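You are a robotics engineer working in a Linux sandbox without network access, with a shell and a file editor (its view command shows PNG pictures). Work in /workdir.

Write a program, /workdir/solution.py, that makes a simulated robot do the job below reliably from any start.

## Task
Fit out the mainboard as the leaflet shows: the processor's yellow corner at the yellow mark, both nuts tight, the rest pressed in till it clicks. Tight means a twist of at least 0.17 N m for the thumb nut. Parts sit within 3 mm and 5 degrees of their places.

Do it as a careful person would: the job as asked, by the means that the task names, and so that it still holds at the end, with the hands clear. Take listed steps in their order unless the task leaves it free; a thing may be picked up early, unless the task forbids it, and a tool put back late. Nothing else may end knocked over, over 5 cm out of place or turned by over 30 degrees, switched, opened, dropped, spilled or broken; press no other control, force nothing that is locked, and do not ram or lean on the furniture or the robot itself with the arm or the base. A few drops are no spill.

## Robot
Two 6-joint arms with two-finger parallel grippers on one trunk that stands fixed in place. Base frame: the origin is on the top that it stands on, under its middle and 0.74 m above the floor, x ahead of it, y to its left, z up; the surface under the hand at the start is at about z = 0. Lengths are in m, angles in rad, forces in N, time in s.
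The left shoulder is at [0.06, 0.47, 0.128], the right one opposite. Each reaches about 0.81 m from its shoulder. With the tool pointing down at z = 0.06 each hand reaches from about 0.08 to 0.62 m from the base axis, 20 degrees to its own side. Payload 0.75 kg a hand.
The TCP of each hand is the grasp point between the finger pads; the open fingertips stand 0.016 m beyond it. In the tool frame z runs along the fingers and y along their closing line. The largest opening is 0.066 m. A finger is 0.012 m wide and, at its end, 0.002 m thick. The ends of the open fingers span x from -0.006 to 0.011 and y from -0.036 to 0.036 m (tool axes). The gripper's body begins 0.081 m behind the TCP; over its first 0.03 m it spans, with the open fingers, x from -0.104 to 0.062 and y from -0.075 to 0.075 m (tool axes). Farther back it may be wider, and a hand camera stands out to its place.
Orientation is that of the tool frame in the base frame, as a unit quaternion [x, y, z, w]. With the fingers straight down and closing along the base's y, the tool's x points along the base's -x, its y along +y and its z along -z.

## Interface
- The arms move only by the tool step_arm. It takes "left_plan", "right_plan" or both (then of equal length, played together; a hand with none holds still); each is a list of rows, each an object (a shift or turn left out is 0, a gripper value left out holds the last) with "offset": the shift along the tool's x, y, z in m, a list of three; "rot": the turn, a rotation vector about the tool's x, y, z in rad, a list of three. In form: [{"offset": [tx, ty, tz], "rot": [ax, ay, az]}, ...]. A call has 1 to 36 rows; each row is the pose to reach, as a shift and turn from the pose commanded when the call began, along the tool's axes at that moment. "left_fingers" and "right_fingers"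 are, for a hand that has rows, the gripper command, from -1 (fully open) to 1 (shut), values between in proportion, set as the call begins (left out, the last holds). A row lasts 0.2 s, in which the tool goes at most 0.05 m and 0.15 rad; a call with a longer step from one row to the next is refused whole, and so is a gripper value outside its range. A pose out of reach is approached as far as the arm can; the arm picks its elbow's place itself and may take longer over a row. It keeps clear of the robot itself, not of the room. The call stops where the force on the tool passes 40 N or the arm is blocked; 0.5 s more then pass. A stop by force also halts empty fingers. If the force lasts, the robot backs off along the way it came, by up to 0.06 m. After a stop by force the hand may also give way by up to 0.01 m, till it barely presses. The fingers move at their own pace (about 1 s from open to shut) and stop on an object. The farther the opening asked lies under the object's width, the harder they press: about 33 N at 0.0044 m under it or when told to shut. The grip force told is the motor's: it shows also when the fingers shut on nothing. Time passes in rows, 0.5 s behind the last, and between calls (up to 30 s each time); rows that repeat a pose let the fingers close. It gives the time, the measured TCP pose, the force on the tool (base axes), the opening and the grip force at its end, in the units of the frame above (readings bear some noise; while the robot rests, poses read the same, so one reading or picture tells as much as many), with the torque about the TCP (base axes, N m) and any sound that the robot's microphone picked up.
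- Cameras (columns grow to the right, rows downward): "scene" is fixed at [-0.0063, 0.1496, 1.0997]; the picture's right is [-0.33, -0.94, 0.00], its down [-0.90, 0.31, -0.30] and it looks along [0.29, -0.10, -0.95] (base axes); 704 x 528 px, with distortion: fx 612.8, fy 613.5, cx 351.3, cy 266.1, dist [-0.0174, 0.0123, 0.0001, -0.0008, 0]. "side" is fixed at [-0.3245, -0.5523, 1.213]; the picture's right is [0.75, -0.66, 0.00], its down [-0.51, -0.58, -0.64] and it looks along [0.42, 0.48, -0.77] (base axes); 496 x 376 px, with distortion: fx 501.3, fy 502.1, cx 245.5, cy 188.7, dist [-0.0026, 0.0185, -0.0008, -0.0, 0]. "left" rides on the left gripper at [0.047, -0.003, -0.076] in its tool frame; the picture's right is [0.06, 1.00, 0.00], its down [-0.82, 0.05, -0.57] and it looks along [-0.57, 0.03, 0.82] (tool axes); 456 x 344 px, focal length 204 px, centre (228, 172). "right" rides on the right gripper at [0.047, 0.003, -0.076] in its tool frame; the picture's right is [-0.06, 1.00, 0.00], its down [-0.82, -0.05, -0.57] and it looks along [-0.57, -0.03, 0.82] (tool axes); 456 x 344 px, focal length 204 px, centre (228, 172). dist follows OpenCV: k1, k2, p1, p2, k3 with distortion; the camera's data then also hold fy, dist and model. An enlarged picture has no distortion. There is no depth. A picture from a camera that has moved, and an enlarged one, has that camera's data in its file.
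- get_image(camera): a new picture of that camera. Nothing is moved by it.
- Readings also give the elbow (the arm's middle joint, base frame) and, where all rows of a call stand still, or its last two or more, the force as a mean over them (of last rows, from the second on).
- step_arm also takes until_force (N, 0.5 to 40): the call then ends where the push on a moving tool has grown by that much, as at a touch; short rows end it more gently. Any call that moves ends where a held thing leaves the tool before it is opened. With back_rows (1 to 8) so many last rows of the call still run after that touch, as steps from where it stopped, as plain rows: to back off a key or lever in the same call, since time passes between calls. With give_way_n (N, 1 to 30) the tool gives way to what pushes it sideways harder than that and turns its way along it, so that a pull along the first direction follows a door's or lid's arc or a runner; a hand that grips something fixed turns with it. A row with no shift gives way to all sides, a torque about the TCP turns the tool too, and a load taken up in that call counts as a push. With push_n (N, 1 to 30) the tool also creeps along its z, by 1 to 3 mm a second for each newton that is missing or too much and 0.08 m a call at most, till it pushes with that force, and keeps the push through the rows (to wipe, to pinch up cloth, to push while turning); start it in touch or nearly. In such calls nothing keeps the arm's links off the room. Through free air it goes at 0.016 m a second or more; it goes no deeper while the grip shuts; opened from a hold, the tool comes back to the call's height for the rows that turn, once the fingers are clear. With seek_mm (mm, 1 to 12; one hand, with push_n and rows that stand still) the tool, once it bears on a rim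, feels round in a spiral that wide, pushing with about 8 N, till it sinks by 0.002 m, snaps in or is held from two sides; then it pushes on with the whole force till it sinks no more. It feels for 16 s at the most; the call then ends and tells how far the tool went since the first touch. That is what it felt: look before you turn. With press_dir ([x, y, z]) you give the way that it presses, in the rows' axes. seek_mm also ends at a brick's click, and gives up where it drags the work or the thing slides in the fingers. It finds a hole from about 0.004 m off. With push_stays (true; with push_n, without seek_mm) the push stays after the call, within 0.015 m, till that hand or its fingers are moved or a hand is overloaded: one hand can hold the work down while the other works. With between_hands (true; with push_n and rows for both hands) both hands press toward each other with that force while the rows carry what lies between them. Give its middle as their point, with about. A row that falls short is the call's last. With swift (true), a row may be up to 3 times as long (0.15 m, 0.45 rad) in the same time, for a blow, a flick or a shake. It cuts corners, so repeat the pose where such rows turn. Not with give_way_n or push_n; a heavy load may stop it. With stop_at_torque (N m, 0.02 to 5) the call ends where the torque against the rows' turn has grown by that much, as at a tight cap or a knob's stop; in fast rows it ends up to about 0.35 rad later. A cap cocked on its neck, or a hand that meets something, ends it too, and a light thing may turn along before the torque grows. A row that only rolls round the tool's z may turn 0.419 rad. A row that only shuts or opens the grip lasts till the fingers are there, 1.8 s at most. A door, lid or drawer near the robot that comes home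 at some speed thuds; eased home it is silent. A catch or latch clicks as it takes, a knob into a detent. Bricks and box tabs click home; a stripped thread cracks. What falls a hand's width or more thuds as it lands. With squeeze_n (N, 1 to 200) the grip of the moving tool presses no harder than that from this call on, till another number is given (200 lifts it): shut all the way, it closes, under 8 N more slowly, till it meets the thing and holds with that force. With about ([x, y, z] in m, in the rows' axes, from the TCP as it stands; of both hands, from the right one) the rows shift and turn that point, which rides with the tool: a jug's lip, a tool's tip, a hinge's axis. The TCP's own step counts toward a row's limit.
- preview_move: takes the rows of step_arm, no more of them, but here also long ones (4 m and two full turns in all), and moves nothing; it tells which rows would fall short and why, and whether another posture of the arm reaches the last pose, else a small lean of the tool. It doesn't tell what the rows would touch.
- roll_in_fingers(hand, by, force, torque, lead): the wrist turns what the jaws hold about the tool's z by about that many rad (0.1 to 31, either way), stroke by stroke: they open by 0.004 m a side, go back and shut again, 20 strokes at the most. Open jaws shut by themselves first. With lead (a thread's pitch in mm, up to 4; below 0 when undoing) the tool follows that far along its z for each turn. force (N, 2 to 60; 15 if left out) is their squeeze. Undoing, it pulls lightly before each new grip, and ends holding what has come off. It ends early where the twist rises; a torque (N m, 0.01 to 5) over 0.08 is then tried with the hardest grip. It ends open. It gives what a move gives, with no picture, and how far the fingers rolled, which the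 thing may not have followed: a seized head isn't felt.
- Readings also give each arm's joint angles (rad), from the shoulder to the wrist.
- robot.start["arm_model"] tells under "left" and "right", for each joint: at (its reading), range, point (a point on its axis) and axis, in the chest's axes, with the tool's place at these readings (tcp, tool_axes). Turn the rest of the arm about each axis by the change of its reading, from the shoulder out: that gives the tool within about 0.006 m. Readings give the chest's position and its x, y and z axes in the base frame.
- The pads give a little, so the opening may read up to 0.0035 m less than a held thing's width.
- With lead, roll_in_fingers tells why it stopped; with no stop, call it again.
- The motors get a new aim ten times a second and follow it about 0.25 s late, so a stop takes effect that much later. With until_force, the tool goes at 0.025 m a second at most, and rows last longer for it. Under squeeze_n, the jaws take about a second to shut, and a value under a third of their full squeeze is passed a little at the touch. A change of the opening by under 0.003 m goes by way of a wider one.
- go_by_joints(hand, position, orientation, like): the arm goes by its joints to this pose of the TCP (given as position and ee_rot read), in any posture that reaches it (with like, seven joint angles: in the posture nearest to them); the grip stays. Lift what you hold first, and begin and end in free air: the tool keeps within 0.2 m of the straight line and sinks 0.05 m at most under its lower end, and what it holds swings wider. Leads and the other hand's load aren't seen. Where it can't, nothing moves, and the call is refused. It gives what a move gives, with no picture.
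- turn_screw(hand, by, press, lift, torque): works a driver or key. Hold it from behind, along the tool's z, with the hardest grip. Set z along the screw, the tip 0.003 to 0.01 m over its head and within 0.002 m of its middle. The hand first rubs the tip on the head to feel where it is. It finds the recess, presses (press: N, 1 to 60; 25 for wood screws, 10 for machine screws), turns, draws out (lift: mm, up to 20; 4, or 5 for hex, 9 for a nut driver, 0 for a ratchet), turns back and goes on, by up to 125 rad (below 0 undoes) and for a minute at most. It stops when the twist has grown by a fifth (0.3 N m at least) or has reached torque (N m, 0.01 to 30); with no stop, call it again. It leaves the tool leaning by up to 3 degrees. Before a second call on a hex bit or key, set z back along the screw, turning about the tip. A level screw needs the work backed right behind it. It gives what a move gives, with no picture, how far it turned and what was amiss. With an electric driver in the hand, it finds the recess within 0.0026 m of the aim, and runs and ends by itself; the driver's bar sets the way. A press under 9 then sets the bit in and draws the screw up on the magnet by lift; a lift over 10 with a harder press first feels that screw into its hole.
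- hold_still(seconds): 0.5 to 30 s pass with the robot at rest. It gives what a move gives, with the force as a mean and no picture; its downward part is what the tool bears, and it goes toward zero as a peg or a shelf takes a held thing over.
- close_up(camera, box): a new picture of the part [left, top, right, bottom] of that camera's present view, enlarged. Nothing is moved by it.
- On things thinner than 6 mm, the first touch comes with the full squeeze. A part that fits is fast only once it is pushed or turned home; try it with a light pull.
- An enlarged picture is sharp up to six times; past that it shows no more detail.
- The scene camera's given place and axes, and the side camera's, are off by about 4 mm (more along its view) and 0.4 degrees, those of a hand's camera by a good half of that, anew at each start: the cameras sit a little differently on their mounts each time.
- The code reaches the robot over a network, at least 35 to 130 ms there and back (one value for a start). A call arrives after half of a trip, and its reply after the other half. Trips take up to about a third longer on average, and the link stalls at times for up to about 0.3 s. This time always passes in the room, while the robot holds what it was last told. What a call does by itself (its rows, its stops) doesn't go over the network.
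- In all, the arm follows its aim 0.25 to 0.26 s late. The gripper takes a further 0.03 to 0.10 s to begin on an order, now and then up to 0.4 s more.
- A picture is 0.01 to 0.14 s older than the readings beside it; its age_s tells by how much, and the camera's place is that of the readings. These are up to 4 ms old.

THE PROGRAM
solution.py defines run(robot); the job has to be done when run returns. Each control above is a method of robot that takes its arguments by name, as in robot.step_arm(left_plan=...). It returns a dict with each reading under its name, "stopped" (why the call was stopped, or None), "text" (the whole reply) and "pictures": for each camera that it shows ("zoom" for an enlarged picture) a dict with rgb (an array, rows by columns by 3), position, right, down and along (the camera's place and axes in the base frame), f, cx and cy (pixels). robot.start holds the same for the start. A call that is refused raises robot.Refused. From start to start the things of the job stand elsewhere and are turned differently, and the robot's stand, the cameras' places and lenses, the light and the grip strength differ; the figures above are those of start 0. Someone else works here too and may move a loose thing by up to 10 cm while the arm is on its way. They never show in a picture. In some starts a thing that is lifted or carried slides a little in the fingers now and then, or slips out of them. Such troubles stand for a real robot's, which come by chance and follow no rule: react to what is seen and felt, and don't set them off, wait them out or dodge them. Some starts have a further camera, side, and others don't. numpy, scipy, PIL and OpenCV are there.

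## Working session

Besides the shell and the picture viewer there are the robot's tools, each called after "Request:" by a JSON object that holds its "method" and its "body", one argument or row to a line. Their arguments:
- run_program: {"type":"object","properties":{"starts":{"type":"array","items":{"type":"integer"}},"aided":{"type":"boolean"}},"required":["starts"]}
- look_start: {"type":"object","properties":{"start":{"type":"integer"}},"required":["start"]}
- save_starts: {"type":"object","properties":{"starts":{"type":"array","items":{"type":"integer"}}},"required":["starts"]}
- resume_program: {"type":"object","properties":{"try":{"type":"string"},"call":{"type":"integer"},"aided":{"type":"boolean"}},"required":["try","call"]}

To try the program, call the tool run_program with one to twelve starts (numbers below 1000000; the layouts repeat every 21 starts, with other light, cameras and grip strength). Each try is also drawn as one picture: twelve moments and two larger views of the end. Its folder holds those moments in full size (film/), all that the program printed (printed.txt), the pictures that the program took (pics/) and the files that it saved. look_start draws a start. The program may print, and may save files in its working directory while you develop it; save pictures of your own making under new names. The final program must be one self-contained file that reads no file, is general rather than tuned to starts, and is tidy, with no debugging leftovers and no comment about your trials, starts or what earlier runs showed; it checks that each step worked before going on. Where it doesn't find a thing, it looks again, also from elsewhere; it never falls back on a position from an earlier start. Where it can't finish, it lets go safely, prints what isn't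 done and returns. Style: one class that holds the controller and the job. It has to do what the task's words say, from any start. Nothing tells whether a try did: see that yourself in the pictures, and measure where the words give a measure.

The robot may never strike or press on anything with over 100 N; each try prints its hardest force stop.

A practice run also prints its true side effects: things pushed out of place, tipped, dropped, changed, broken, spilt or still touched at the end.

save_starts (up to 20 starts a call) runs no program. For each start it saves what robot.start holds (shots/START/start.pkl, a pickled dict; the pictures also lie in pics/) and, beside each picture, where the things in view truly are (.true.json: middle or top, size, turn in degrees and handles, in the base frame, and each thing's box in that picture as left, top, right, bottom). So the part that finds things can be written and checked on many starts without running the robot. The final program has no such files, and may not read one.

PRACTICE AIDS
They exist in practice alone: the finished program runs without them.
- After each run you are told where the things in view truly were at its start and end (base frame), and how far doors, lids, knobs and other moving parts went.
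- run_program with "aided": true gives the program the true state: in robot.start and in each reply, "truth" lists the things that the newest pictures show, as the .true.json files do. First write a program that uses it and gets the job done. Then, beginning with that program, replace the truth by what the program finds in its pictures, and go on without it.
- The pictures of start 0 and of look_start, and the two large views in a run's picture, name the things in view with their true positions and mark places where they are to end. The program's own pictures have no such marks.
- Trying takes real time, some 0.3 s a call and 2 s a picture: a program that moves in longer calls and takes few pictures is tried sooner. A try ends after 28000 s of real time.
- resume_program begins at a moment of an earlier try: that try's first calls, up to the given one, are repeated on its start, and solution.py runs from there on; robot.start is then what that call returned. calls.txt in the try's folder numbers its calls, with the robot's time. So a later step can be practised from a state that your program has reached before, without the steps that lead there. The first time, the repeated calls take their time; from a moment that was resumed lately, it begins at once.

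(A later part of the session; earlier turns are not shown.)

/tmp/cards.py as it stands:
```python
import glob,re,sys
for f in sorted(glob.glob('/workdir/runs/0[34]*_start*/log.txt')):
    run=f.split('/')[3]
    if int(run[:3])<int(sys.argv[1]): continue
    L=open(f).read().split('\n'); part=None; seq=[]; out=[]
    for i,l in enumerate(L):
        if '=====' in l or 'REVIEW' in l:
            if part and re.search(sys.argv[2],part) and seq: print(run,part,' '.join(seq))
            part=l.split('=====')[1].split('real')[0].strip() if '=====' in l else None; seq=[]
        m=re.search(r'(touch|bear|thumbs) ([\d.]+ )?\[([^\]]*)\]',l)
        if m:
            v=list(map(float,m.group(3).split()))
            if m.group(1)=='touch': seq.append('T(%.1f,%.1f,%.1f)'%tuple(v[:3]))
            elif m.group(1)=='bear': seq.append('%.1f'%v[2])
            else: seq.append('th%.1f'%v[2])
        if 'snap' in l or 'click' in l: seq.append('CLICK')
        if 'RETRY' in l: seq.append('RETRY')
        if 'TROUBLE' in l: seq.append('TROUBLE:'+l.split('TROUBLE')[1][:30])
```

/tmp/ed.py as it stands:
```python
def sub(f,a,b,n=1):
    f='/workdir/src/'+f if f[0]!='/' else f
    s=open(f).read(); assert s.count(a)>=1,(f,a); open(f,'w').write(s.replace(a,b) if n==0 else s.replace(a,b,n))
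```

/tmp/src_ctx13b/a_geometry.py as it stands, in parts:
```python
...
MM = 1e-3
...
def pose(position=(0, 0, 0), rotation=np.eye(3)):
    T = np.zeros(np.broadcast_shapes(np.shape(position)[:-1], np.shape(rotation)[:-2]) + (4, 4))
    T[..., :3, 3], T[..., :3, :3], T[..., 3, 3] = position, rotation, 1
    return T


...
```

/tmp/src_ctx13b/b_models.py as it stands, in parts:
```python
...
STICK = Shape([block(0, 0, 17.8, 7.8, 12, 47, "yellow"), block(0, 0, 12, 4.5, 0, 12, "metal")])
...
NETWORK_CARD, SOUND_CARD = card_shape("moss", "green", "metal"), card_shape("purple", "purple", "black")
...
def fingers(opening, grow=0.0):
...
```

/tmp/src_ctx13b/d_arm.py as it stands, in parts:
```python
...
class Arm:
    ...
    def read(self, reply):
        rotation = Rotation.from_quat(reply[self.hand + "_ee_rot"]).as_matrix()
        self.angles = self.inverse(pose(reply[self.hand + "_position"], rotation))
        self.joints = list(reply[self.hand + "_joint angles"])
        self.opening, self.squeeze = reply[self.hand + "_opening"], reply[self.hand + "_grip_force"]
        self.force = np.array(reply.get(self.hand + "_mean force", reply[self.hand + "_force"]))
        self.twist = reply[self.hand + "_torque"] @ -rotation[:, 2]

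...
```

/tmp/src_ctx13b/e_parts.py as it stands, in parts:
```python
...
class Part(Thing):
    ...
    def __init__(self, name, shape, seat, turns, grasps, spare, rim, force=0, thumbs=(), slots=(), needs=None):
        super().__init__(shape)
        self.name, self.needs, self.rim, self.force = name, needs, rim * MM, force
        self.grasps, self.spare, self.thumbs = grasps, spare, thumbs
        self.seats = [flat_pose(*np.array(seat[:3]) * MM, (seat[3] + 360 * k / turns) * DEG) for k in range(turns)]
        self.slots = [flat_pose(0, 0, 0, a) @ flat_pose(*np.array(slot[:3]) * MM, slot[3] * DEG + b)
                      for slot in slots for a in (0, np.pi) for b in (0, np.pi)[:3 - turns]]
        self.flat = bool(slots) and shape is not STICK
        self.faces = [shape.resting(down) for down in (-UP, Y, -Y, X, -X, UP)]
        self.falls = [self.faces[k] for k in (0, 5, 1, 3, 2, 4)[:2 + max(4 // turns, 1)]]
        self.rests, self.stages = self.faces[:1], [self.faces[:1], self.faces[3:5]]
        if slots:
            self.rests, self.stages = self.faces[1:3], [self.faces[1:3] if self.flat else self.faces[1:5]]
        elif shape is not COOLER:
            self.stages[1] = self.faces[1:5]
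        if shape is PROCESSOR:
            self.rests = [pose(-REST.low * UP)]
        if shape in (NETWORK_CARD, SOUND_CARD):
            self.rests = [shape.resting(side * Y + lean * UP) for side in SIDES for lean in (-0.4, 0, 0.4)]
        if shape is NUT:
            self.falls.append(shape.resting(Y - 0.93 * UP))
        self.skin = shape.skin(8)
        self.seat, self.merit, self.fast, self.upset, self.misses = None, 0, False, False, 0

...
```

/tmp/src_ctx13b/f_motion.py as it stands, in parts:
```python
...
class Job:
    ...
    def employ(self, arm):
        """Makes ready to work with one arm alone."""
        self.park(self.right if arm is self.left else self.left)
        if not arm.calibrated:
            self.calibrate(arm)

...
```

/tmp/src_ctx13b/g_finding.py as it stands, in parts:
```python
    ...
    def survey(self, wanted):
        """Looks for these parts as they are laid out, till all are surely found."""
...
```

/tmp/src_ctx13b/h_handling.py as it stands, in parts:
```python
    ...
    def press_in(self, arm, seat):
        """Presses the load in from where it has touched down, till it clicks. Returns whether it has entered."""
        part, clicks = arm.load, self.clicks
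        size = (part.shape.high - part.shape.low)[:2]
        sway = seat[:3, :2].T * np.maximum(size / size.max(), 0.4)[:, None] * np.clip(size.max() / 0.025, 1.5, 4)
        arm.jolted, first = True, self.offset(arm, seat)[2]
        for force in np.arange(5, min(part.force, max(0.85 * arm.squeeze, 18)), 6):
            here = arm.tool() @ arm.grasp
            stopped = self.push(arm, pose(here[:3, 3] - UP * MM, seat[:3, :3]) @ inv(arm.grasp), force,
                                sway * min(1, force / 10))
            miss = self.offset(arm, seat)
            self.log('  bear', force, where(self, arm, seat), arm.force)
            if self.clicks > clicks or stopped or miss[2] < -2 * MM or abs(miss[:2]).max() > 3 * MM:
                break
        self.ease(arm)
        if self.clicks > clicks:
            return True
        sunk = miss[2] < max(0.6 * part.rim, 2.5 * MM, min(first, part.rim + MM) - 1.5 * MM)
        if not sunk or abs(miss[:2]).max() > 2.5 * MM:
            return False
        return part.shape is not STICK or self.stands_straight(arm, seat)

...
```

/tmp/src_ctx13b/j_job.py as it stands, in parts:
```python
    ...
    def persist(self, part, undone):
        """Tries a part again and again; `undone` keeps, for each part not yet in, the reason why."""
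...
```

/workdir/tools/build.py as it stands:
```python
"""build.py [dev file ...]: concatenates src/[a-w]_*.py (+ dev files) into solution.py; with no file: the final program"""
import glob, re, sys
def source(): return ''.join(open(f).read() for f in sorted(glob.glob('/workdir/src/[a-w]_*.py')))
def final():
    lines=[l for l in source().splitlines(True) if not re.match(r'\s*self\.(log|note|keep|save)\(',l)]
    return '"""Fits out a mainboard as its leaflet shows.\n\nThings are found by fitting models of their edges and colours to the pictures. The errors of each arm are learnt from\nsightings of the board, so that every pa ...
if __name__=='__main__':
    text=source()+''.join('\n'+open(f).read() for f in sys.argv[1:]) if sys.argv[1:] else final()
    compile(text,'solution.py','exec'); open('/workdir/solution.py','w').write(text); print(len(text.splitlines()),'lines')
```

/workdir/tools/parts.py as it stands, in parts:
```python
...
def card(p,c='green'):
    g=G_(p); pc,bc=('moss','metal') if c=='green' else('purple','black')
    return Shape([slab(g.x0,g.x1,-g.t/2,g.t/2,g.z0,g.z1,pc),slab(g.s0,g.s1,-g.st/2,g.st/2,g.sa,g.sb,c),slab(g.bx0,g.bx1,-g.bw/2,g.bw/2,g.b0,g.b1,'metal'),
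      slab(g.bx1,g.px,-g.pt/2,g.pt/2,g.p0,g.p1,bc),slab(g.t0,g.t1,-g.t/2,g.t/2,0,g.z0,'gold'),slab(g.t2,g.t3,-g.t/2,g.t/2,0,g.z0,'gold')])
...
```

View /tmp/a.png

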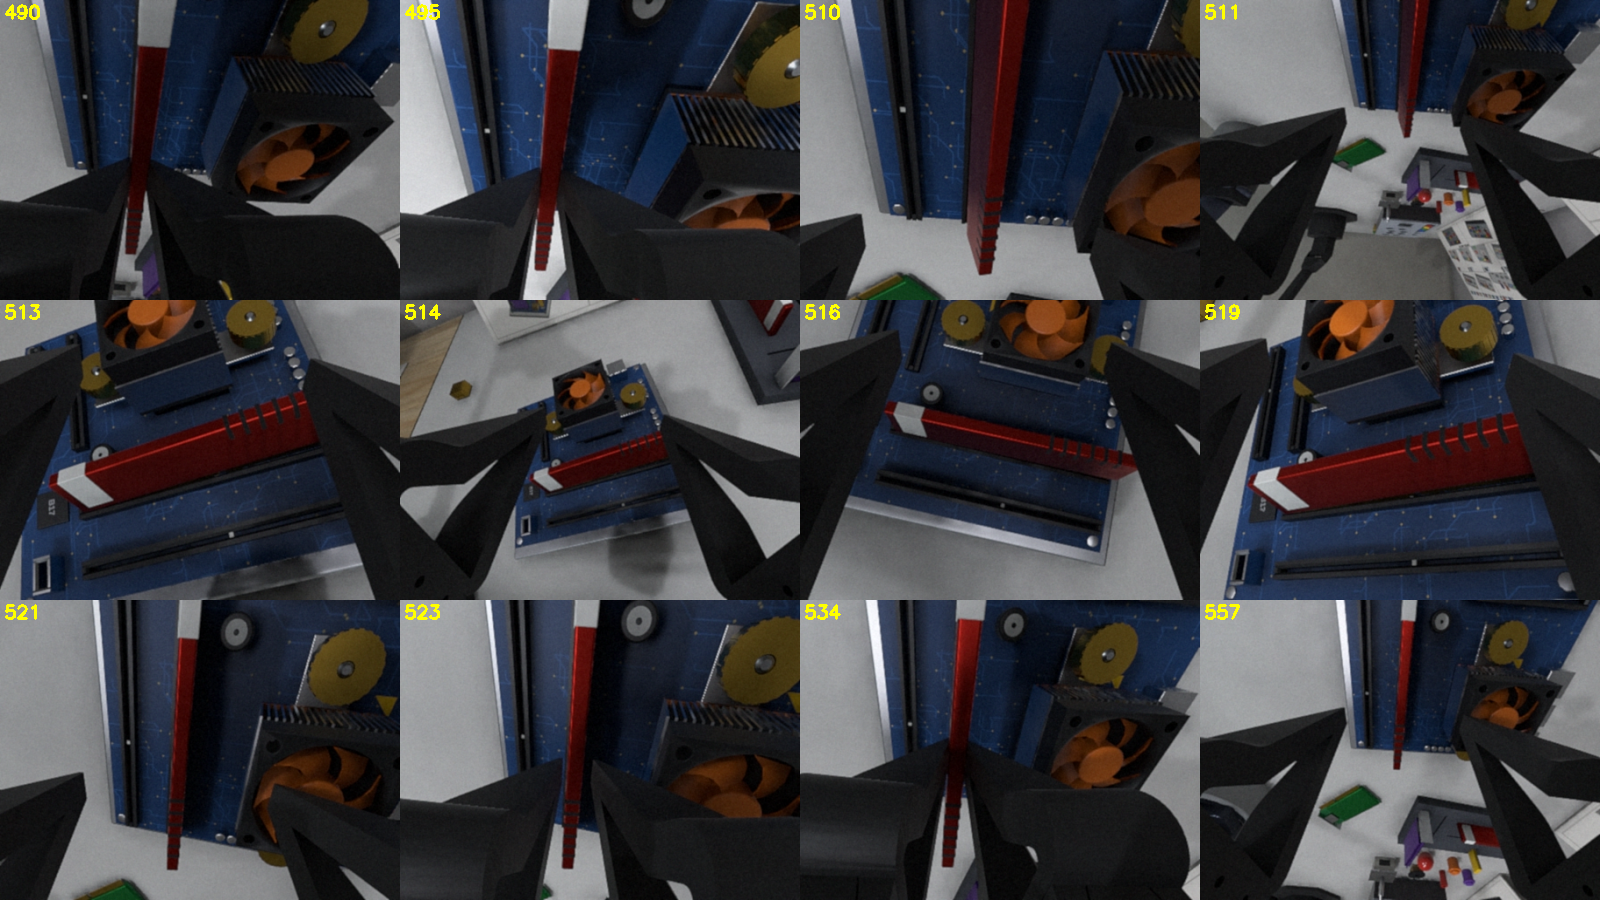

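```bash
cd /workdir; cp -r src /tmp/src_ctx14a; python3 - <<'E'
exec(open('/tmp/ed.py').read())
sub('e_parts.py','''        self.flat = bool(slots) and shape is not STICK
''','''        self.flat, self.top_heavy = bool(slots) and shape is not STICK, shape in (NETWORK_CARD, SOUND_CARD)
''')
sub('e_parts.py','''        if shape in (NETWORK_CARD, SOUND_CARD):
            self.rests''','''        if self.top_heavy:
            self.rests''')
sub('h_handling.py','''        """Presses the load in from where it has touched down, till it clicks. Returns whether it has entered."""
''','''        """Presses the load in from where it has touched down, till it clicks. Returns whether it has entered.

        The push stays under what makes it slide in the fingers. A top-heavy part has to sink deep to stand by itself.
        """
''')
sub('h_handling.py','''        for force in np.arange(5, min(part.force, max(0.85 * arm.squeeze, 18)), 6):
''','''        forces = np.arange(5, min(part.force, max(0.85 * arm.squeeze, 18)), 6)
        deep = max(0.6 * part.rim, 2.5 * MM, min(first, part.rim + MM) - 1.5 * MM)
        if part.top_heavy:
            forces, deep = np.linspace(5, np.clip(arm.squeeze, 18, 30), 5), min(first, part.rim + 0.5 * MM) - 2 * MM
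        for force in forces:
''')
sub('h_handling.py','''        sunk = miss[2] < max(0.6 * part.rim, 2.5 * MM, min(first, part.rim + MM) - 1.5 * MM)
        if not sunk or abs(miss[:2]).max() > 2.5 * MM:
''','''        if miss[2] > deep or abs(miss[:2]).max() > 2.5 * MM:
''')
E
cat > /tmp/x_cards2.py <<'E'
def experiment(s):
    s.survey(s.parts); s.employ(s.right); undone={}
    for p in sorted(s.parts[8:10], key=lambda card: 1 if card.pose is None else card.pose[1, 3]): s.persist(p,undone)
E
diff -r /tmp/src_ctx14a src; python3 tools/build.py src/x_dev.py /tmp/x_cards2.py
```

```text
diff -r /tmp/src_ctx14a/e_parts.py src/e_parts.py
34c34
<         self.flat = bool(slots) and shape is not STICK
---
>         self.flat, self.top_heavy = bool(slots) and shape is not STICK, shape in (NETWORK_CARD, SOUND_CARD)
44c44
<         if shape in (NETWORK_CARD, SOUND_CARD):
---
>         if self.top_heavy:
diff -r /tmp/src_ctx14a/h_handling.py src/h_handling.py
312c312,315
<         """Presses the load in from where it has touched down, till it clicks. Returns whether it has entered."""
---
>         """Presses the load in from where it has touched down, till it clicks. Returns whether it has entered.
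> 
>         The push stays under what makes it slide in the fingers. A top-heavy part has to sink deep to stand by itself.
>         """
317c320,324
<         for force in np.arange(5, min(part.force, max(0.85 * arm.squeeze, 18)), 6):
---
>         forces = np.arange(5, min(part.force, max(0.85 * arm.squeeze, 18)), 6)
>         deep = max(0.6 * part.rim, 2.5 * MM, min(first, part.rim + MM) - 1.5 * MM)
>         if part.top_heavy:
>             forces, deep = np.linspace(5, np.clip(arm.squeeze, 18, 30), 5), min(first, part.rim + 0.5 * MM) - 2 * MM
>         for force in forces:
328,329c335
<         sunk = miss[2] < max(0.6 * part.rim, 2.5 * MM, min(first, part.rim + MM) - 1.5 * MM)
<         if not sunk or abs(miss[:2]).max() > 2.5 * MM:
---
>         if miss[2] > deep or abs(miss[:2]).max() > 2.5 * MM:
2125 lines
```

Request:
{"method": "run_program", "body": {
  "starts": [128,116,68,20,54,7,45,16],
  "aided": true
}}

```text
start 128: the program ran to its end; ended at 428 s after 251 calls; force stops 0; side effects: none; picture: runs/047_start128/film.png
truly, at the start (base frame, m): mainboard test rig middle [0.366, 0.165, 0.026], turned -87.0 degrees; processor middle [0.219, 0.239, 0.017], turned -92.0 degrees; processor cooler middle [0.573, 0.448, 0.021], turned 55.0 degrees; thumb nut middle [0.393, 0.373, 0.008], turned 54.0 degrees; thumb nut middle [0.36, 0.465, 0.008], turned -25.0 degrees; cooler fan middle [0.129, 0.242, 0.008], turned -78.0 degrees; memory module middle [0.392, -0.045, 0.028], turned -92.0 degrees; memory module middle [0.391, -0.085, 0.028], turned -92.0 degrees; network card middle [0.188, 0.104, 0.006], turned 86.0 degrees; sound card middle [0.167, -0.033, 0.006], turned 89.0 degrees; chip heat sink middle [0.278,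 0.37, 0.008], turned 92.0 degrees; boot stick middle [0.39, -0.121, 0.029], turned -92.0 degrees; beeper middle [0.448, 0.397, 0.007], turned 153.0 degrees; arcade stick case middle [0.33, -0.44, 0.026], turned -90.0 degrees; leaflet middle [0.629, -0.44, 0.133], turned -90.0 degrees; shaft sleeve middle [0.395, -0.25, 0.016], turned -90.0 degrees
truly, at the end (base frame, m): mainboard test rig middle [0.366, 0.165, 0.026], turned -87.0 degrees; processor middle [0.219, 0.239, 0.017], turned -92.0 degrees; processor cooler middle [0.573, 0.448, 0.021], turned 55.0 degrees; thumb nut middle [0.393, 0.373, 0.008], turned 54.0 degrees; thumb nut middle [0.36, 0.465, 0.008], turned -25.0 degrees; cooler fan middle [0.129, 0.242, 0.008], turned -78.0 degrees; memory module middle [0.392, -0.045, 0.028], turned -92.0 degrees; memory module middle [0.391, -0.085, 0.028], turned -92.0 degrees; network card middle [0.316, 0.198, 0.049], turned -87.0 degrees; sound card middle [0.288, 0.196, 0.05], turned -87.0 degrees; chip heat sink middle [0.278, 0.37, 0.008], turned 92.0 degrees; boot stick middle [0.39, -0.121, 0.029], turned -92.0 degrees; beeper middle [0.448, 0.397, 0.007], turned 153.0 degrees; processor rest middle [0.219, 0.239, 0.007], turned -92.0 degrees; card holder middle [0.361, -0.074, 0.008], turned -92.0 degrees; leaflet middle [0.629, 0.17, 0.133], turned -90.0 degrees
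truly, parts that move: blue mailer right inner wall turns from 90 (shut) to 0 (open) degrees: -0 at the start, -0 to -0 on the way, -0 at the end
The sound card is in.
The network card is in.

start 116: the program ran to its end; ended at 320 s after 162 calls; force stops 0; side effects: none; picture: runs/047_start116/film.png
truly, at the start (base frame, m): mainboard test rig middle [0.349, 0.174, 0.026], turned 98.0 degrees; processor middle [0.168, 0.261, 0.017], turned -126.0 degrees; processor cooler middle [0.369, 0.349, 0.021], turned -73.0 degrees; thumb nut middle [0.489, 0.429, 0.008], turned -157.0 degrees; thumb nut middle [0.366, 0.435, 0.008], turned 180.0 degrees; cooler fan middle [0.161, 0.354, 0.008], turned -100.0 degrees; memory module middle [0.393, 0.007, 0.028], turned -84.0 degrees; memory module middle [0.397, -0.033, 0.028], turned -84.0 degrees; network card middle [0.166, -0.024, 0.006], turned -10.0 degrees; sound card middle [0.243, -0.123, 0.006], turned -46.0 degrees; chip heat sink middle [0.492, 0.334, 0.008], turned -106.0 degrees; boot stick middle [0.401, -0.069, 0.029], turned -84.0 degrees; beeper middle [0.245, 0.405, 0.007], turned 142.0 degrees; arcade stick case middle [0.33, -0.44, 0.026], turned -90.0 degrees; leaflet middle [0.629, -0.44, 0.133], turned -90.0 degrees; shaft sleeve middle [0.395, -0.25, 0.016], turned -90.0 degrees
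truly, at the end (base frame, m): mainboard test rig middle [0.349, 0.174, 0.026], turned 98.0 degrees; processor middle [0.168, 0.261, 0.017], turned -126.0 degrees; processor cooler middle [0.369, 0.349, 0.021], turned -73.0 degrees; thumb nut middle [0.489, 0.429, 0.008], turned -157.0 degrees; thumb nut middle [0.366, 0.435, 0.008], turned 180.0 degrees; cooler fan middle [0.161, 0.354, 0.008], turned -100.0 degrees; memory module middle [0.393, 0.007, 0.028], turned -84.0 degrees; memory module middle [0.397, -0.033, 0.028], turned -84.0 degrees; network card middle [0.402, 0.145, 0.049], turned 98.0 degrees; sound card middle [0.43, 0.148, 0.049], turned 98.0 degrees; chip heat sink middle [0.492, 0.334, 0.008], turned -106.0 degrees; boot stick middle [0.401, -0.069, 0.029], turned -84.0 degrees; beeper middle [0.245, 0.405, 0.007], turned 142.0 degrees; card holder middle [0.366, -0.026, 0.008], turned -84.0 degrees; leaflet middle [0.629, 0.17, 0.133], turned -90.0 degrees; processor rest middle [0.168, 0.261, 0.007], turned -126.0 degrees
The sound card is in.
The network card is in.

start 68: the program ran to its end; ended at 369 s after 181 calls; force stops 0; side effects: none; picture: runs/047_start68/film.png
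truly, at the start (base frame, m): mainboard test rig middle [0.372, 0.17, 0.026], turned -77.0 degrees; processor middle [0.18, 0.249, 0.017], turned -107.0 degrees; processor cooler middle [0.363, 0.35, 0.021], turned -99.0 degrees; thumb nut middle [0.449, 0.381, 0.008], turned 161.0 degrees; thumb nut middle [0.421, 0.456, 0.008], turned -41.0 degrees; cooler fan middle [0.291, 0.485, 0.008], turned -71.0 degrees; memory module middle [0.377, -0.023, 0.028], turned -80.0 degrees; memory module middle [0.384, -0.062, 0.028], turned -80.0 degrees; network card middle [0.188, -0.09, 0.006], turned 28.0 degrees; sound card middle [0.149, -0.028, 0.006], turned 20.0 degrees; chip heat sink middle [0.548, 0.476, 0.008], turned -88.0 degrees; boot stick middle [0.39, -0.098, 0.029], turned -80.0 degrees; beeper middle [0.512, 0.382, 0.007], turned 86.0 degrees; arcade stick case middle [0.33, -0.44, 0.026], turned -90.0 degrees; leaflet middle [0.629, -0.44, 0.133], turned -90.0 degrees; shaft sleeve middle [0.395, -0.25, 0.016], turned -90.0 degrees
truly, at the end (base frame, m): mainboard test rig middle [0.372, 0.17, 0.026], turned -77.0 degrees; processor middle [0.18, 0.249, 0.017], turned -107.0 degrees; processor cooler middle [0.363, 0.35, 0.021], turned -99.0 degrees; thumb nut middle [0.449, 0.381, 0.008], turned 161.0 degrees; thumb nut middle [0.421, 0.456, 0.008], turned -41.0 degrees; cooler fan middle [0.291, 0.485, 0.008], turned -71.0 degrees; memory module middle [0.377, -0.023, 0.028], turned -80.0 degrees; memory module middle [0.384, -0.062, 0.028], turned -80.0 degrees; network card middle [0.317, 0.195, 0.049], turned -77.0 degrees; sound card middle [0.29, 0.188, 0.049], turned -77.0 degrees; chip heat sink middle [0.548, 0.476, 0.008], turned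 -88.0 degrees; boot stick middle [0.39, -0.098, 0.029], turned -80.0 degrees; beeper middle [0.512, 0.382, 0.007], turned 86.0 degrees; card holder middle [0.353, -0.058, 0.008], turned -80.0 degrees; leaflet middle [0.63, 0.132, 0.133], turned -90.0 degrees; arcade stick case middle [0.33, -0.44, 0.026], turned -90.0 degrees
The network card is in.
The sound card is in.

start 20: the program ran to its end; ended at 671 s after 234 calls; force stops 0; side effects: none; picture: runs/047_start20/film.png
truly, at the start (base frame, m): mainboard test rig middle [0.33, 0.17, 0.026], turned -90.0 degrees; processor middle [0.274, 0.363, 0.017], turned -118.0 degrees; processor cooler middle [0.123, 0.234, 0.021], turned 154.0 degrees; thumb nut middle [0.368, 0.318, 0.008], turned 94.0 degrees; thumb nut middle [0.465, 0.356, 0.008], turned -128.0 degrees; cooler fan middle [0.376, 0.429, 0.008], turned 50.0 degrees; memory module middle [0.332, -0.024, 0.028], turned -107.0 degrees; memory module middle [0.32, -0.062, 0.028], turned -107.0 degrees; network card middle [0.281, 0.036, 0.017], turned 174.0 degrees; sound card middle [0.142, -0.101, 0.015], turned 68.0 degrees; chip heat sink middle [0.262, 0.466, 0.008], turned -78.0 degrees; boot stick middle [0.31, -0.097, 0.029], turned -107.0 degrees; beeper middle [0.257, 0.306, 0.007], turned 159.0 degrees; arcade stick case middle [0.33, -0.44, 0.026], turned -90.0 degrees; leaflet middle [0.629, -0.44, 0.133], turned -90.0 degrees; shaft sleeve middle [0.395, -0.25, 0.016], turned -90.0 degrees
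truly, at the end (base frame, m): mainboard test rig middle [0.33, 0.17, 0.026], turned -90.0 degrees; processor middle [0.274, 0.363, 0.017], turned -118.0 degrees; processor cooler middle [0.123, 0.234, 0.021], turned 154.0 degrees; thumb nut middle [0.368, 0.318, 0.008], turned 94.0 degrees; thumb nut middle [0.465, 0.356, 0.008], turned -128.0 degrees; cooler fan middle [0.376, 0.429, 0.008], turned 50.0 degrees; memory module middle [0.332, -0.024, 0.028], turned -107.0 degrees; memory module middle [0.32, -0.062, 0.028], turned -107.0 degrees; network card middle [0.282, 0.206, 0.05], turned -90.0 degrees; sound card middle [0.142, -0.101, 0.015], turned 68.0 degrees; chip heat sink middle [0.262, 0.466, 0.008], turned -78.0 degrees; boot stick middle [0.31, -0.097, 0.029], turned -107.0 degrees; beeper middle [0.257, 0.306, 0.007], turned 159.0 degrees; processor rest middle [0.274, 0.363, 0.007], turned -118.0 degrees; card holder middle [0.294, -0.044, 0.008], turned -107.0 degrees; leaflet middle [0.581, 0.056, 0.133], turned -80.0 degrees
Setback with the sound card: it is not where it was seen.
Setback with the sound card: it is not where it was seen.
Setback with the sound card: it is not where it was seen.
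Setback with the sound card: it is not where it was seen.
Setback with the sound card: it is not where it was seen.
Setback with the sound card: it is not where it was seen.
Setback with the sound card: it is not where it was seen.
Setback with the sound card: it is not where it was seen.
The network card is in.

start 54: the program ran to its end; ended at 643 s after 407 calls; force stops 0; side effects: none; picture: runs/047_start54/film.png
truly, at the start (base frame, m): mainboard test rig middle [0.347, 0.144, 0.026], turned 2.0 degrees; processor middle [0.186, 0.354, 0.017], turned -63.0 degrees; processor cooler middle [0.298, 0.417, 0.021], turned -86.0 degrees; thumb nut middle [0.36, 0.319, 0.008], turned 170.0 degrees; thumb nut middle [0.458, 0.347, 0.008], turned 109.0 degrees; cooler fan middle [0.45, 0.473, 0.008], turned -121.0 degrees; memory module middle [0.378, -0.014, 0.028], turned -88.0 degrees; memory module middle [0.379, -0.053, 0.028], turned -88.0 degrees; network card middle [0.197, 0.183, 0.006], turned -90.0 degrees; sound card middle [0.249, -0.047, 0.038], turned -88.0 degrees; chip heat sink middle [0.269, 0.497, 0.008], turned 0.0 degrees; boot stick middle [0.38, -0.089, 0.029], turned -88.0 degrees; beeper middle [0.243, 0.33, 0.007], turned -40.0 degrees; arcade stick case middle [0.33, -0.44, 0.026], turned -90.0 degrees; leaflet middle [0.629, -0.44, 0.133], turned -90.0 degrees; shaft sleeve middle [0.395, -0.25, 0.016], turned -90.0 degrees
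truly, at the end (base frame, m): mainboard test rig middle [0.347, 0.144, 0.026], turned 2.0 degrees; processor middle [0.186, 0.354, 0.017], turned -63.0 degrees; processor cooler middle [0.298, 0.417, 0.021], turned -86.0 degrees; thumb nut middle [0.36, 0.319, 0.008], turned 170.0 degrees; thumb nut middle [0.458, 0.347, 0.008], turned 109.0 degrees; cooler fan middle [0.45, 0.473, 0.008], turned -121.0 degrees; memory module middle [0.378, -0.013, 0.028], turned -88.0 degrees; memory module middle [0.379, -0.053, 0.028], turned -88.0 degrees; network card middle [0.312, 0.094, 0.049], turned 2.0 degrees; sound card middle [0.313, 0.067, 0.049], turned 2.0 degrees; chip heat sink middle [0.269, 0.497, 0.008], turned 0.0 degrees; boot stick middle [0.38, -0.089, 0.029], turned -88.0 degrees; beeper middle [0.243, 0.33, 0.007], turned -40.0 degrees; card holder middle [0.349, -0.044, 0.008], turned -88.0 degrees; ball top middle [0.33, -0.175, 0.016], turned -90.0 degrees; small orange button middle [0.395, -0.185, 0.015], turned -90.0 degrees
truly, parts that move: blue mailer right inner wall turns from 90 (shut) to 0 (open) degrees: -0 at the start, -0 to -0 on the way, -0 at the end
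The sound card is in.
Setback with the network card: it does not go in.
The network card is in.

start 7: the program ran to its end; ended at 1002 s after 648 calls; force stops 0; side effects: none; picture: runs/047_start7/film.png
truly, at the start (base frame, m): mainboard test rig middle [0.33, 0.17, 0.026], turned -90.0 degrees; processor middle [0.303, 0.368, 0.017], turned -126.0 degrees; processor cooler middle [0.137, 0.108, 0.021], turned 42.0 degrees; thumb nut middle [0.383, 0.35, 0.008], turned -132.0 degrees; thumb nut middle [0.293, 0.428, 0.008], turned 119.0 degrees; cooler fan middle [0.497, 0.454, 0.008], turned -167.0 degrees; memory module middle [0.412, -0.016, 0.028], turned -91.0 degrees; memory module middle [0.411, -0.056, 0.028], turned -91.0 degrees; network card middle [0.222, -0.09, 0.006], turned -120.0 degrees; sound card middle [0.461, 0.095, 0.011], turned -80.0 degrees; chip heat sink middle [0.174, 0.339, 0.008], turned 6.0 degrees; boot stick middle [0.41, -0.092, 0.029], turned -91.0 degrees; beeper middle [0.474, 0.179, 0.007], turned -134.0 degrees; card holder middle [0.381, -0.045, 0.008], turned -91.0 degrees; ball top middle [0.33, -0.175, 0.016], turned -90.0 degrees; small orange button middle [0.395, -0.185, 0.015], turned -90.0 degrees
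truly, at the end (base frame, m): mainboard test rig middle [0.33, 0.17, 0.026], turned -90.0 degrees; processor middle [0.303, 0.368, 0.017], turned -126.0 degrees; processor cooler middle [0.137, 0.108, 0.021], turned 42.0 degrees; thumb nut middle [0.383, 0.35, 0.008], turned -132.0 degrees; thumb nut middle [0.293, 0.428, 0.008], turned 119.0 degrees; cooler fan middle [0.497, 0.454, 0.008], turned -167.0 degrees; memory module middle [0.412, -0.016, 0.028], turned -91.0 degrees; memory module middle [0.411, -0.056, 0.028], turned -91.0 degrees; network card middle [0.282, 0.207, 0.049], turned -90.0 degrees; sound card middle [0.254, 0.207, 0.049], turned -90.0 degrees; chip heat sink middle [0.174, 0.339, 0.008], turned 6.0 degrees; boot stick middle [0.41, -0.092, 0.029], turned -91.0 degrees; beeper middle [0.474, 0.179, 0.007], turned -134.0 degrees; processor rest middle [0.303, 0.368, 0.007], turned -126.0 degrees; card holder middle [0.381, -0.045, 0.008], turned -91.0 degrees; arcade stick case middle [0.33, -0.44, 0.026], turned -90.0 degrees
The network card is in.
Setback with the sound card: it does not go in.
The sound card is in.

start 45: the program ran to its end; ended at 382 s after 183 calls; force stops 0; side effects: none; picture: runs/047_start45/film.png
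truly, at the start (base frame, m): mainboard test rig middle [0.33, 0.17, 0.026], turned -90.0 degrees; processor middle [0.302, 0.313, 0.017], turned -83.0 degrees; processor cooler middle [0.423, 0.39, 0.021], turned -162.0 degrees; thumb nut middle [0.476, 0.238, 0.008], turned 64.0 degrees; thumb nut middle [0.349, 0.382, 0.008], turned -25.0 degrees; cooler fan middle [0.242, 0.461, 0.008], turned -138.0 degrees; memory module middle [0.41, -0.007, 0.028], turned -88.0 degrees; memory module middle [0.411, -0.047, 0.028], turned -88.0 degrees; network card middle [0.168, 0.196, 0.006], turned 171.0 degrees; sound card middle [0.153, 0.03, 0.006], turned 33.0 degrees; chip heat sink middle [0.135, 0.302, 0.008], turned 111.0 degrees; boot stick middle [0.413, -0.083, 0.029], turned -88.0 degrees; beeper middle [0.48, 0.167, 0.007], turned 155.0 degrees; card holder middle [0.381, -0.038, 0.008], turned -88.0 degrees; ball top middle [0.33, -0.175, 0.016], turned -90.0 degrees; small orange button middle [0.395, -0.185, 0.015], turned -90.0 degrees
truly, at the end (base frame, m): mainboard test rig middle [0.33, 0.17, 0.026], turned -90.0 degrees; processor middle [0.302, 0.313, 0.017], turned -83.0 degrees; processor cooler middle [0.423, 0.39, 0.021], turned -162.0 degrees; thumb nut middle [0.476, 0.238, 0.008], turned 64.0 degrees; thumb nut middle [0.349, 0.382, 0.008], turned -25.0 degrees; cooler fan middle [0.242, 0.461, 0.008], turned -138.0 degrees; memory module middle [0.41, -0.007, 0.028], turned -88.0 degrees; memory module middle [0.411, -0.047, 0.028], turned -88.0 degrees; network card middle [0.282, 0.206, 0.049], turned -90.0 degrees; sound card middle [0.254, 0.206, 0.05], turned -90.0 degrees; chip heat sink middle [0.135, 0.302, 0.008], turned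 111.0 degrees; boot stick middle [0.413, -0.083, 0.029], turned -88.0 degrees; beeper middle [0.48, 0.167, 0.007], turned 155.0 degrees; processor rest middle [0.302, 0.313, 0.007], turned -83.0 degrees; card holder middle [0.381, -0.038, 0.008], turned -88.0 degrees; leaflet middle [0.614, 0.187, 0.133], turned -92.0 degrees
The sound card is in.
The network card is in.

start 16: the program ran to its end; ended at 404 s after 256 calls; force stops 0; side effects: none; picture: runs/047_start16/film.png
truly, at the start (base frame, m): mainboard test rig middle [0.264, 0.17, 0.026], turned 173.0 degrees; processor middle [0.254, 0.336, 0.017], turned -89.0 degrees; processor cooler middle [0.439, 0.1, 0.021], turned -12.0 degrees; thumb nut middle [0.327, 0.378, 0.008], turned -54.0 degrees; thumb nut middle [0.421, 0.453, 0.008], turned 97.0 degrees; cooler fan middle [0.248, 0.458, 0.008], turned 164.0 degrees; memory module middle [0.376, -0.044, 0.028], turned -96.0 degrees; memory module middle [0.373, -0.083, 0.028], turned -96.0 degrees; network card middle [0.284, -0.064, 0.038], turned -96.0 degrees; sound card middle [0.188, -0.043, 0.006], turned -130.0 degrees; chip heat sink middle [0.441, 0.277, 0.008], turned 22.0 degrees; boot stick middle [0.369, -0.119, 0.029], turned -96.0 degrees; beeper middle [0.363, 0.506, 0.007], turned -97.0 degrees; arcade stick case middle [0.33, -0.44, 0.026], turned -90.0 degrees; leaflet middle [0.629, -0.44, 0.133], turned -90.0 degrees; shaft sleeve middle [0.395, -0.25, 0.016], turned -90.0 degrees
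truly, at the end (base frame, m): mainboard test rig middle [0.264, 0.17, 0.026], turned 173.0 degrees; processor middle [0.254, 0.336, 0.017], turned -89.0 degrees; processor cooler middle [0.439, 0.1, 0.021], turned -12.0 degrees; thumb nut middle [0.327, 0.378, 0.008], turned -54.0 degrees; thumb nut middle [0.421, 0.453, 0.008], turned 97.0 degrees; cooler fan middle [0.248, 0.458, 0.008], turned 164.0 degrees; memory module middle [0.376, -0.044, 0.028], turned -96.0 degrees; memory module middle [0.373, -0.083, 0.028], turned -96.0 degrees; network card middle [0.307, 0.213, 0.049], turned 173.0 degrees; sound card middle [0.31, 0.241, 0.049], turned 173.0 degrees; chip heat sink middle [0.441, 0.277, 0.008], turned 22.0 degrees; boot stick middle [0.369, -0.119, 0.029], turned -96.0 degrees; beeper middle [0.363, 0.506, 0.007], turned -97.0 degrees; processor rest middle [0.254, 0.336, 0.007], turned -89.0 degrees; leaflet middle [0.605, 0.162, 0.133], turned -94.0 degrees; card holder middle [0.344, -0.07, 0.008], turned -96.0 degrees
The network card is in.
The sound card is in.
```

```bash
cd /workdir; cp /tmp/final_v2.py solution.py; python3 /tmp/cards.py 47 card | fold -w 230; echo; sed -n 1,140p runs/047_start20/log.txt | cut -c1-170
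```

```text
047_start116 sound card 0 T(-0.4,-0.1,6.3) 4.4 3.2 1.9 CLICK -1.2
047_start128 sound card 0 T(-0.1,-0.7,6.2) 5.7 4.2 3.4 2.7 0.9 th2.1 CLICK th1.2
047_start16 network card 0 T(-0.9,-0.4,9.6) RETRY T(-0.7,-0.5,5.0) 4.5 4.5 4.3 3.7 3.4 RETRY T(-2.7,1.4,8.4) T(-1.2,-0.7,5.6) T(-0.8,-0.9,6.8) 6.4 5.5 4.2 2.8 2.6 th3.0 th2.8 CLICK th-0.9
047_start20 sound card 0 TROUBLE: it is not where it was seen
047_start20 sound card 1 TROUBLE: it is not where it was seen
047_start20 sound card 2 TROUBLE: it is not where it was seen
047_start20 sound card 3 TROUBLE: it is not where it was seen
047_start20 sound card 4 TROUBLE: it is not where it was seen
047_start20 sound card 5 TROUBLE: it is not where it was seen
047_start20 sound card 6 TROUBLE: it is not where it was seen
047_start20 sound card 7 TROUBLE: it is not where it was seen
047_start45 sound card 0 T(1.8,-0.1,5.1) T(0.5,-0.2,5.8) 4.8 4.5 2.9 0.6 0.6 CLICK th1.4
047_start54 sound card 0 T(1.1,-1.1,6.5) T(0.6,-1.1,6.3) T(0.5,-1.1,7.0) T(0.1,-0.9,7.2) T(-0.9,1.9,5.8) T(-0.1,-0.1,7.3) 6.0 5.3 3.5 3.4 2.7 CLICK
047_start54 network card 0 T(0.5,0.0,7.8) 7.1 6.2 6.1 5.7 4.8 RETRY T(0.1,-0.4,7.3) 7.3 7.4 7.3 7.3 7.4 RETRY T(1.4,-0.9,7.9) T(0.4,-0.6,7.6) 7.6 7.6 7.6 7.7 7.7 RETRY T(1.8,-0.3,7.7) T(0.4,-0.2,7.7) 7.7 7.6 7.7 7.7 7.7 RETRY T(1.
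2,-1.8,9.8) RETRY T(0.8,-1.5,7.7) T(0.5,-1.0,7.5) T(-0.2,-0.4,7.5) 7.6 7.5 7.5 7.5 7.6 RETRY T(1.0,-0.7,7.8) T(-0.4,-0.7,7.7) 7.7 7.7 7.7 8.0 7.8 RETRY T(-1.0,-1.3,7.4) T(1.1,-0.3,7.3) T(0.8,-0.6,7.5) 7.6 7.6 7.5 7.5 7.5 RETRY TRO
UBLE: it does not go in
047_start68 network card 0 T(0.8,0.0,4.4) 3.8 3.6 3.5 3.0 2.0 th3.2 th2.7 CLICK th0.5
047_start7 network card 0 T(1.7,0.3,7.0) T(-0.2,0.1,7.9) 7.1 5.2 5.1 5.0 5.0 RETRY T(1.0,0.8,7.0) T(1.5,0.9,6.7) T(0.4,0.5,6.7) 6.2 6.2 5.3 4.4 3.8 th2.8 th2.5 CLICK th0.2
047_start7 sound card 0 T(1.3,0.8,7.9) T(0.5,0.8,7.8) 7.8 7.3 7.2 7.1 7.0 RETRY T(1.9,1.0,6.8) T(0.5,0.6,6.2) 6.2 6.2 6.1 6.0 5.8 RETRY T(1.7,0.5,6.4) T(1.2,0.6,6.4) T(-1.0,-0.0,6.1) T(-1.2,-0.1,6.3) T(1.0,0.2,6.3) T(0.1,-0.3,6.3)
 6.2 6.2 6.2 6.1 6.1 RETRY T(0.5,0.3,6.5) 6.5 6.4 6.3 6.2 6.2 RETRY T(1.8,0.3,6.6) T(0.5,-0.1,6.6) 6.5 6.5 6.4 6.3 6.2 RETRY T(-0.2,0.2,5.8) 5.7 5.7 5.6 5.5 5.4 RETRY T(1.3,0.8,6.7) T(1.3,0.6,6.8) T(-0.1,0.4,6.6) 6.5 6.6 6.6 6.5 6
.3 RETRY T(1.7,0.7,6.5) T(0.4,-0.1,6.6) 6.6 6.5 6.5 6.4 6.2 RETRY TROUBLE: it does not go in

[11 8.2] spot 39 0.74 0.64 [324.79 170.77] -89.9310597065969
[11 8.2] spot 6 0.56 0.48 [289.35 -42.55] -106.70098596737976
[11 8.2] identify processor 0.30 (array([270., 365.,  17.]), array([0., 0., 1.])) cooler 0.20 (array([116., 237.,  21.]), array([ 0., -0.,  1.])) first nut 0.75 (array([3
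[11 8.2] identify
[14 45.1] fit 0 board score 0.78 count 2220
[18 55.5] fit 1 board score 0.73 count 2047
[21 60.3] fit 2 board score 0.76 count 2079
[24 67.0] fit 3 board score 0.71 count 2028
[27 71.7] fit 4 board score 0.73 count 1789
[30 78.8] fit 5 board score 0.74 count 2301
[30 78.8] errors right [ -2.17   0.9    1.27   9.42  -0.96   8.66 -22.18  -1.75 -13.39   1.27   1.27  -0.57   1.83  -1.07  -0.44]
[30 78.8] ===== sound card 0 real 195
[35 91.9] fit 6 board score 0.72 count 2232
[38 100.2] fit 7 board score 0.61 count 2089
[41 107.3] fit 8 board score 0.65 count 2141
[44 113.4] fit 9 board score 0.62 count 2189
[47 118.4] fit 10 board score 0.68 count 2313
[50 122.7] fit 11 board score 0.63 count 2238
[50 122.7] errors left [-1.6   1.33 -0.35 -1.31 -1.16  0.46 -4.18 14.61  6.33  2.57  1.9  -0.74 -3.09 -2.76 -0.25]
[52 127.5] fit 12 inspect sound card score 0.21 count 240
[52 127.5]   merits [0.13 0.08 0.13 0.09 0.13 0.06 0.13 0.08] [  4.61  -1.41  -0.17 159.09 -57.23 -60.98]
[54 130.7] fit 13 inspect sound card score 0.36 count 258
[54 130.7]   merits [0.3  0.26 0.25 0.2  0.12 0.1  0.08 0.03] [-1.25 -3.23 -2.03  2.8  -1.45  0.63]
[57 141.6] TAKE right sound card tip [32. -5. 25.] z [ 0.1  -0.99  0.  ] cost 4.3 open 66 clear 3.1 low 4.4
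[59 147.9] fit 14 sound card score 0.23 count 367
[59 147.9] TROUBLE it is not where it was seen
[61 151.1] ===== sound card 1 real 278
[70 157.8] spot 39 0.74 0.64 [324.77 170.73] -89.92105551846389
[70 157.8] spot 6 0.56 0.48 [289.27 -42.62] -106.701201644193
[70 157.8] suspects 0.23 [138. -99.  19.]
[72 192.3] fit 15 inspect sound card score 0.40 count 208
[72 192.3]   merits [0.21 0.24 0.17 0.13 0.09 0.08 0.08 0.04] [ -0.25  -1.69 -11.27  -8.08  -5.55   0.1 ]
[74 201.4] TAKE right sound card tip [-32.  -5.  25.] z [-0.1  -0.99  0.  ] cost 4.1 open 66 clear 8.0 low 0.7
[76 207.4] fit 16 sound card score 0.20 count 323
[76 207.4] TROUBLE it is not where it was seen
[76 207.4] ===== sound card 2 real 358
[85 214.2] spot 39 0.74 0.64 [324.74 170.76] -89.94008879895333
[85 214.2] spot 6 0.56 0.48 [289.34 -42.59] -106.69857696648093
[85 214.2] suspects 0.23 [139. -99.  20.]
[87 250.6] fit 17 inspect sound card score 0.42 count 288
[87 250.6]   merits [0.3  0.3  0.24 0.18 0.11 0.11 0.08 0.03] [ -2.9   -3.06 -11.39  -1.93 -14.24   0.09]
[89 259.8] TAKE right sound card tip [-32.  -5.  25.] z [-0.1  -0.99  0.  ] cost 3.0 open 66 clear 8.0 low 2.7
[91 265.8] fit 18 sound card score 0.19 count 330
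[91 265.8] TROUBLE it is not where it was seen
[91 265.8] ===== sound card 3 real 436
[100 272.5] spot 39 0.74 0.62 [324.81 170.76] -89.90964028493106
[100 272.5] spot 6 0.56 0.50 [289.36 -42.56] -106.67736347763868
[100 272.5] suspects 0.23 [139. -99.  19.]
[102 308.3] fit 19 inspect sound card score 0.18 count 197
[102 308.3]   merits [0.11 0.07 0.11 0.06 0.12 0.06 0.09 0.05] [ 52.36 -21.04 -20.92  64.74 165.28  17.53]
[104 311.9] fit 20 inspect sound card score 0.41 count 238
[104 311.9]   merits [0.34 0.31 0.23 0.2  0.11 0.08 0.07 0.02] [-1.98 -1.91 -3.18 -1.   -5.94  0.63]
[106 320.8] TAKE right sound card tip [-32.  -5.  25.] z [-0.1  -0.99  0.  ] cost 3.8 open 66 clear 8.0 low 3.6
[108 326.8] fit 21 sound card score 0.16 count 337
[108 326.8] TROUBLE it is not where it was seen
[108 326.8] ===== sound card 4 real 522
[117 333.5] spot 39 0.74 0.64 [324.73 170.75] -89.9545388363132
[117 333.5] spot 6 0.56 0.48 [289.34 -42.57] -106.72321948126918
[117 333.5] suspects 0.23 [139. -99.  19.]
[119 367.2] fit 22 inspect sound card score 0.49 count 245
[119 367.2]   merits [0.42 0.38 0.31 0.29 0.13 0.12 0.11 0.06] [-3.22 -2.15 -0.53 -1.37 -8.88  1.26]
[121 376.0] TAKE right sound card tip [-32.  -5.  25.] z [-0.1  -0.99  0.  ] cost 2.7 open 66 clear 8.0 low 8.9
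[123 382.1] fit 23 sound card score 0.10 count 413
[123 382.1] TROUBLE it is not where it was seen
[123 382.1] ===== sound card 5 real 599
[132 388.8] spot 39 0.74 0.63 [324.77 170.77] -89.96917901780607
[132 388.8] spot 6 0.56 0.48 [289.32 -42.57] -106.69000710354688
[132 388.8] suspects 0.23 [139. -99.  19.]
[134 423.6] fit 24 inspect sound card score 0.19 count 276
[134 423.6]   merits [0.13 0.12 0.13 0.09 0.09 0.05 0.1  0.05] [ 2.31 -3.23 -3.78 -2.55  5.21  1.02]
[136 427.1] fit 25 inspect sound card score 0.45 count 275
[136 427.1]   merits [0.36 0.31 0.3  0.28 0.14 0.09 0.06 0.03] [ 0.21  0.03  0.12 -5.91 -0.62 -0.46]
[138 436.1] TAKE right sound card tip [-32.  -5.  25.] z [ 0.21 -0.98  0.  ] cost 3.3 open 66 clear 8.0 low 6.8
[140 441.7] fit 26 sound card score 0.26 count 392
[142 443.4] fit 27 sound card score 0.12 count 308
[142 443.4] TROUBLE it is not where it was seen
[144 446.7] ===== sound card 6 real 687
[153 452.9] spot 39 0.74 0.63 [324.75 170.73] -89.91422663801706
[153 452.9] spot 6 0.56 0.49 [289.34 -42.54] -106.72303799119379
[153 452.9] suspects 0.23 [139. -99.  19.]
[155 486.0] fit 28 inspect sound card score 0.42 count 252
[155 486.0]   merits [0.25 0.3  0.2  0.2  0.12 0.09 0.06 0.03] [ -2.69  -1.19 -15.73  -9.27 -21.55  -0.07]
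[157 495.2] TAKE right sound card tip [-32.  -5.  25.] z [ 0. -1.  0.] cost 3.2 open 66 clear 8.0 low 6.5
[159 501.4] fit 29 sound card score 0.25 count 314
[159 501.4] TROUBLE it is not where it was seen
[159 501.4] ===== sound card 7 real 766
[168 508.2] spot 39 0.74 0.64 [324.76 170.77] -89.94703796154765
[168 508.2] spot 6 0.55 0.48 [289.34 -42.57] -106.69095598307352
[168 508.2] suspects 0.23 [139. -99.  20.]
[170 545.2] fit 30 inspect sound card score 0.22 count 285
[170 545.2]   merits [0.15 0.14 0.13 0.08 0.1  0.06 0.09 0.05] [ 2.28 -3.7  -3.57 -2.66  2.66 -0.57]
[172 548.8] fit 31 inspect sound card score 0.42 count 253
[172 548.8]   merits [0.34 0.29 0.25 0.25 0.14 0.09 0.06 0.03] [-0.9   0.28 -1.13 -6.11 -4.55 -0.69]
[174 557.9] TAKE right sound card tip [-32.  -5.  25.] z [ 0. -1.  0.] cost 3.6 open 66 clear 8.0 low 8.9
[176 563.9] fit 32 sound card score 0.27 count 417
[178 565.9] fit 33 sound card score 0.16 count 315
[178 565.9] TROUBLE it is not where it was seen
[180 569.2] ===== network card 0 real 859
[184 582.1] fit 34 inspect network card score 0.79 count 290
[184 582.1]   merits [0.21 0.13 0.11 0.06 0.68 0.68 0.5  0.44] [  -7.25  -53.57   18.7  -168.76   20.27    3.42]
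[186 589.8] TAKE right network card tip [32. -5. 25.] z [-0.5  -0.87  0.  ] cost 5.4 open 58 clear 2.7 low 5.0
[189 598.9] fit 35 network card score 0.77 count 435
[191 601.5] fit 36 network card score 0.85 count 408
[197 607.9] at grasp [-0.34 -0.44 -3.77 -0.39  0.01  0.01] [ -1.9 -10.    0. ]
[198 609.9] gripped 0.0488 32.3 width 0.05
[201 615.5] fit 37 held network card score 0.87 count 351
[201 615.5]   firm 0.87 loose 0.87 wild 0.87 [ 0.01  0.06 -0.37 -0.1   0.   -0.06]
[201 615.5] TAKE left network card tip [ 0.  0. 27.] z [ 0.  0. -1.] cost 1.2 open 24 clear 8.0 low 135.6
[203 622.1] fit 38 network card score 0.73 count 251
[205 623.8] fit 39 network card score 0.66 count 221
[209 629.0] at grasp [-0.44 -0.25  0.52  0.03 -0.09 -0.24] [-1.3  3.4 -1. ]
[210 630.8] gripped 0.008 33.3 width 0.008
[218 649.3] fit 40 held network card score 0.62 count 232
[218 649.3]   firm 0.62 loose 0.62 wild 0.62 [ 1.65 -0.86 -2.05  0.19  2.56  0.05]
[218 649.3] fit 41 board score 0.59 count 1451
[221 651.7] fit 42 held network card score 0.53 count 231
[221 651.7]   firm 0.53 loose 0.53 wild 0.53 [-0.05  0.   -0.85  0.14  0.03 -0.12]
[221 651.7] fit 43 board score 0.56 count 1349
[223 654.9] touch [ 0.71  0.21  6.84  0.22 -0.21  0.02] [-0.6  0.8  6.7]
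[224 657.0]   bear 5.0 [ 0.7   0.2   6.65  0.05 -0.05  0.02] [-2.4  3.5  5.7]
[225 659.2]   bear 11.25 [0.49 0.5  5.65 0.05 0.11 0.02] [-0.7  0.9 12.4]
[226 661.4]   bear 17.5 [ 0.47  0.23  4.65 -0.03 -0.13  0.02] [ 0.5 -0.7 15.2]
[227 663.5]   reply step_arm None | heard: snap
[227 663.5]   bear 23.75 [ 0.68 -0.02  1.66 -0.11  0.11  0.03] [ 0.4  0.3 21.4]
[234 670.8] fit 44 board score 0.60 count 1553
[234 670.8] fit 45 seated network card score 0.56 count 278
[234 670.8] SEATED network card 0.56 [ 0.35 -0.37  0.48 -0.54 -0.2   0.03]
[234 670.8] END real 983 cpu 255
```

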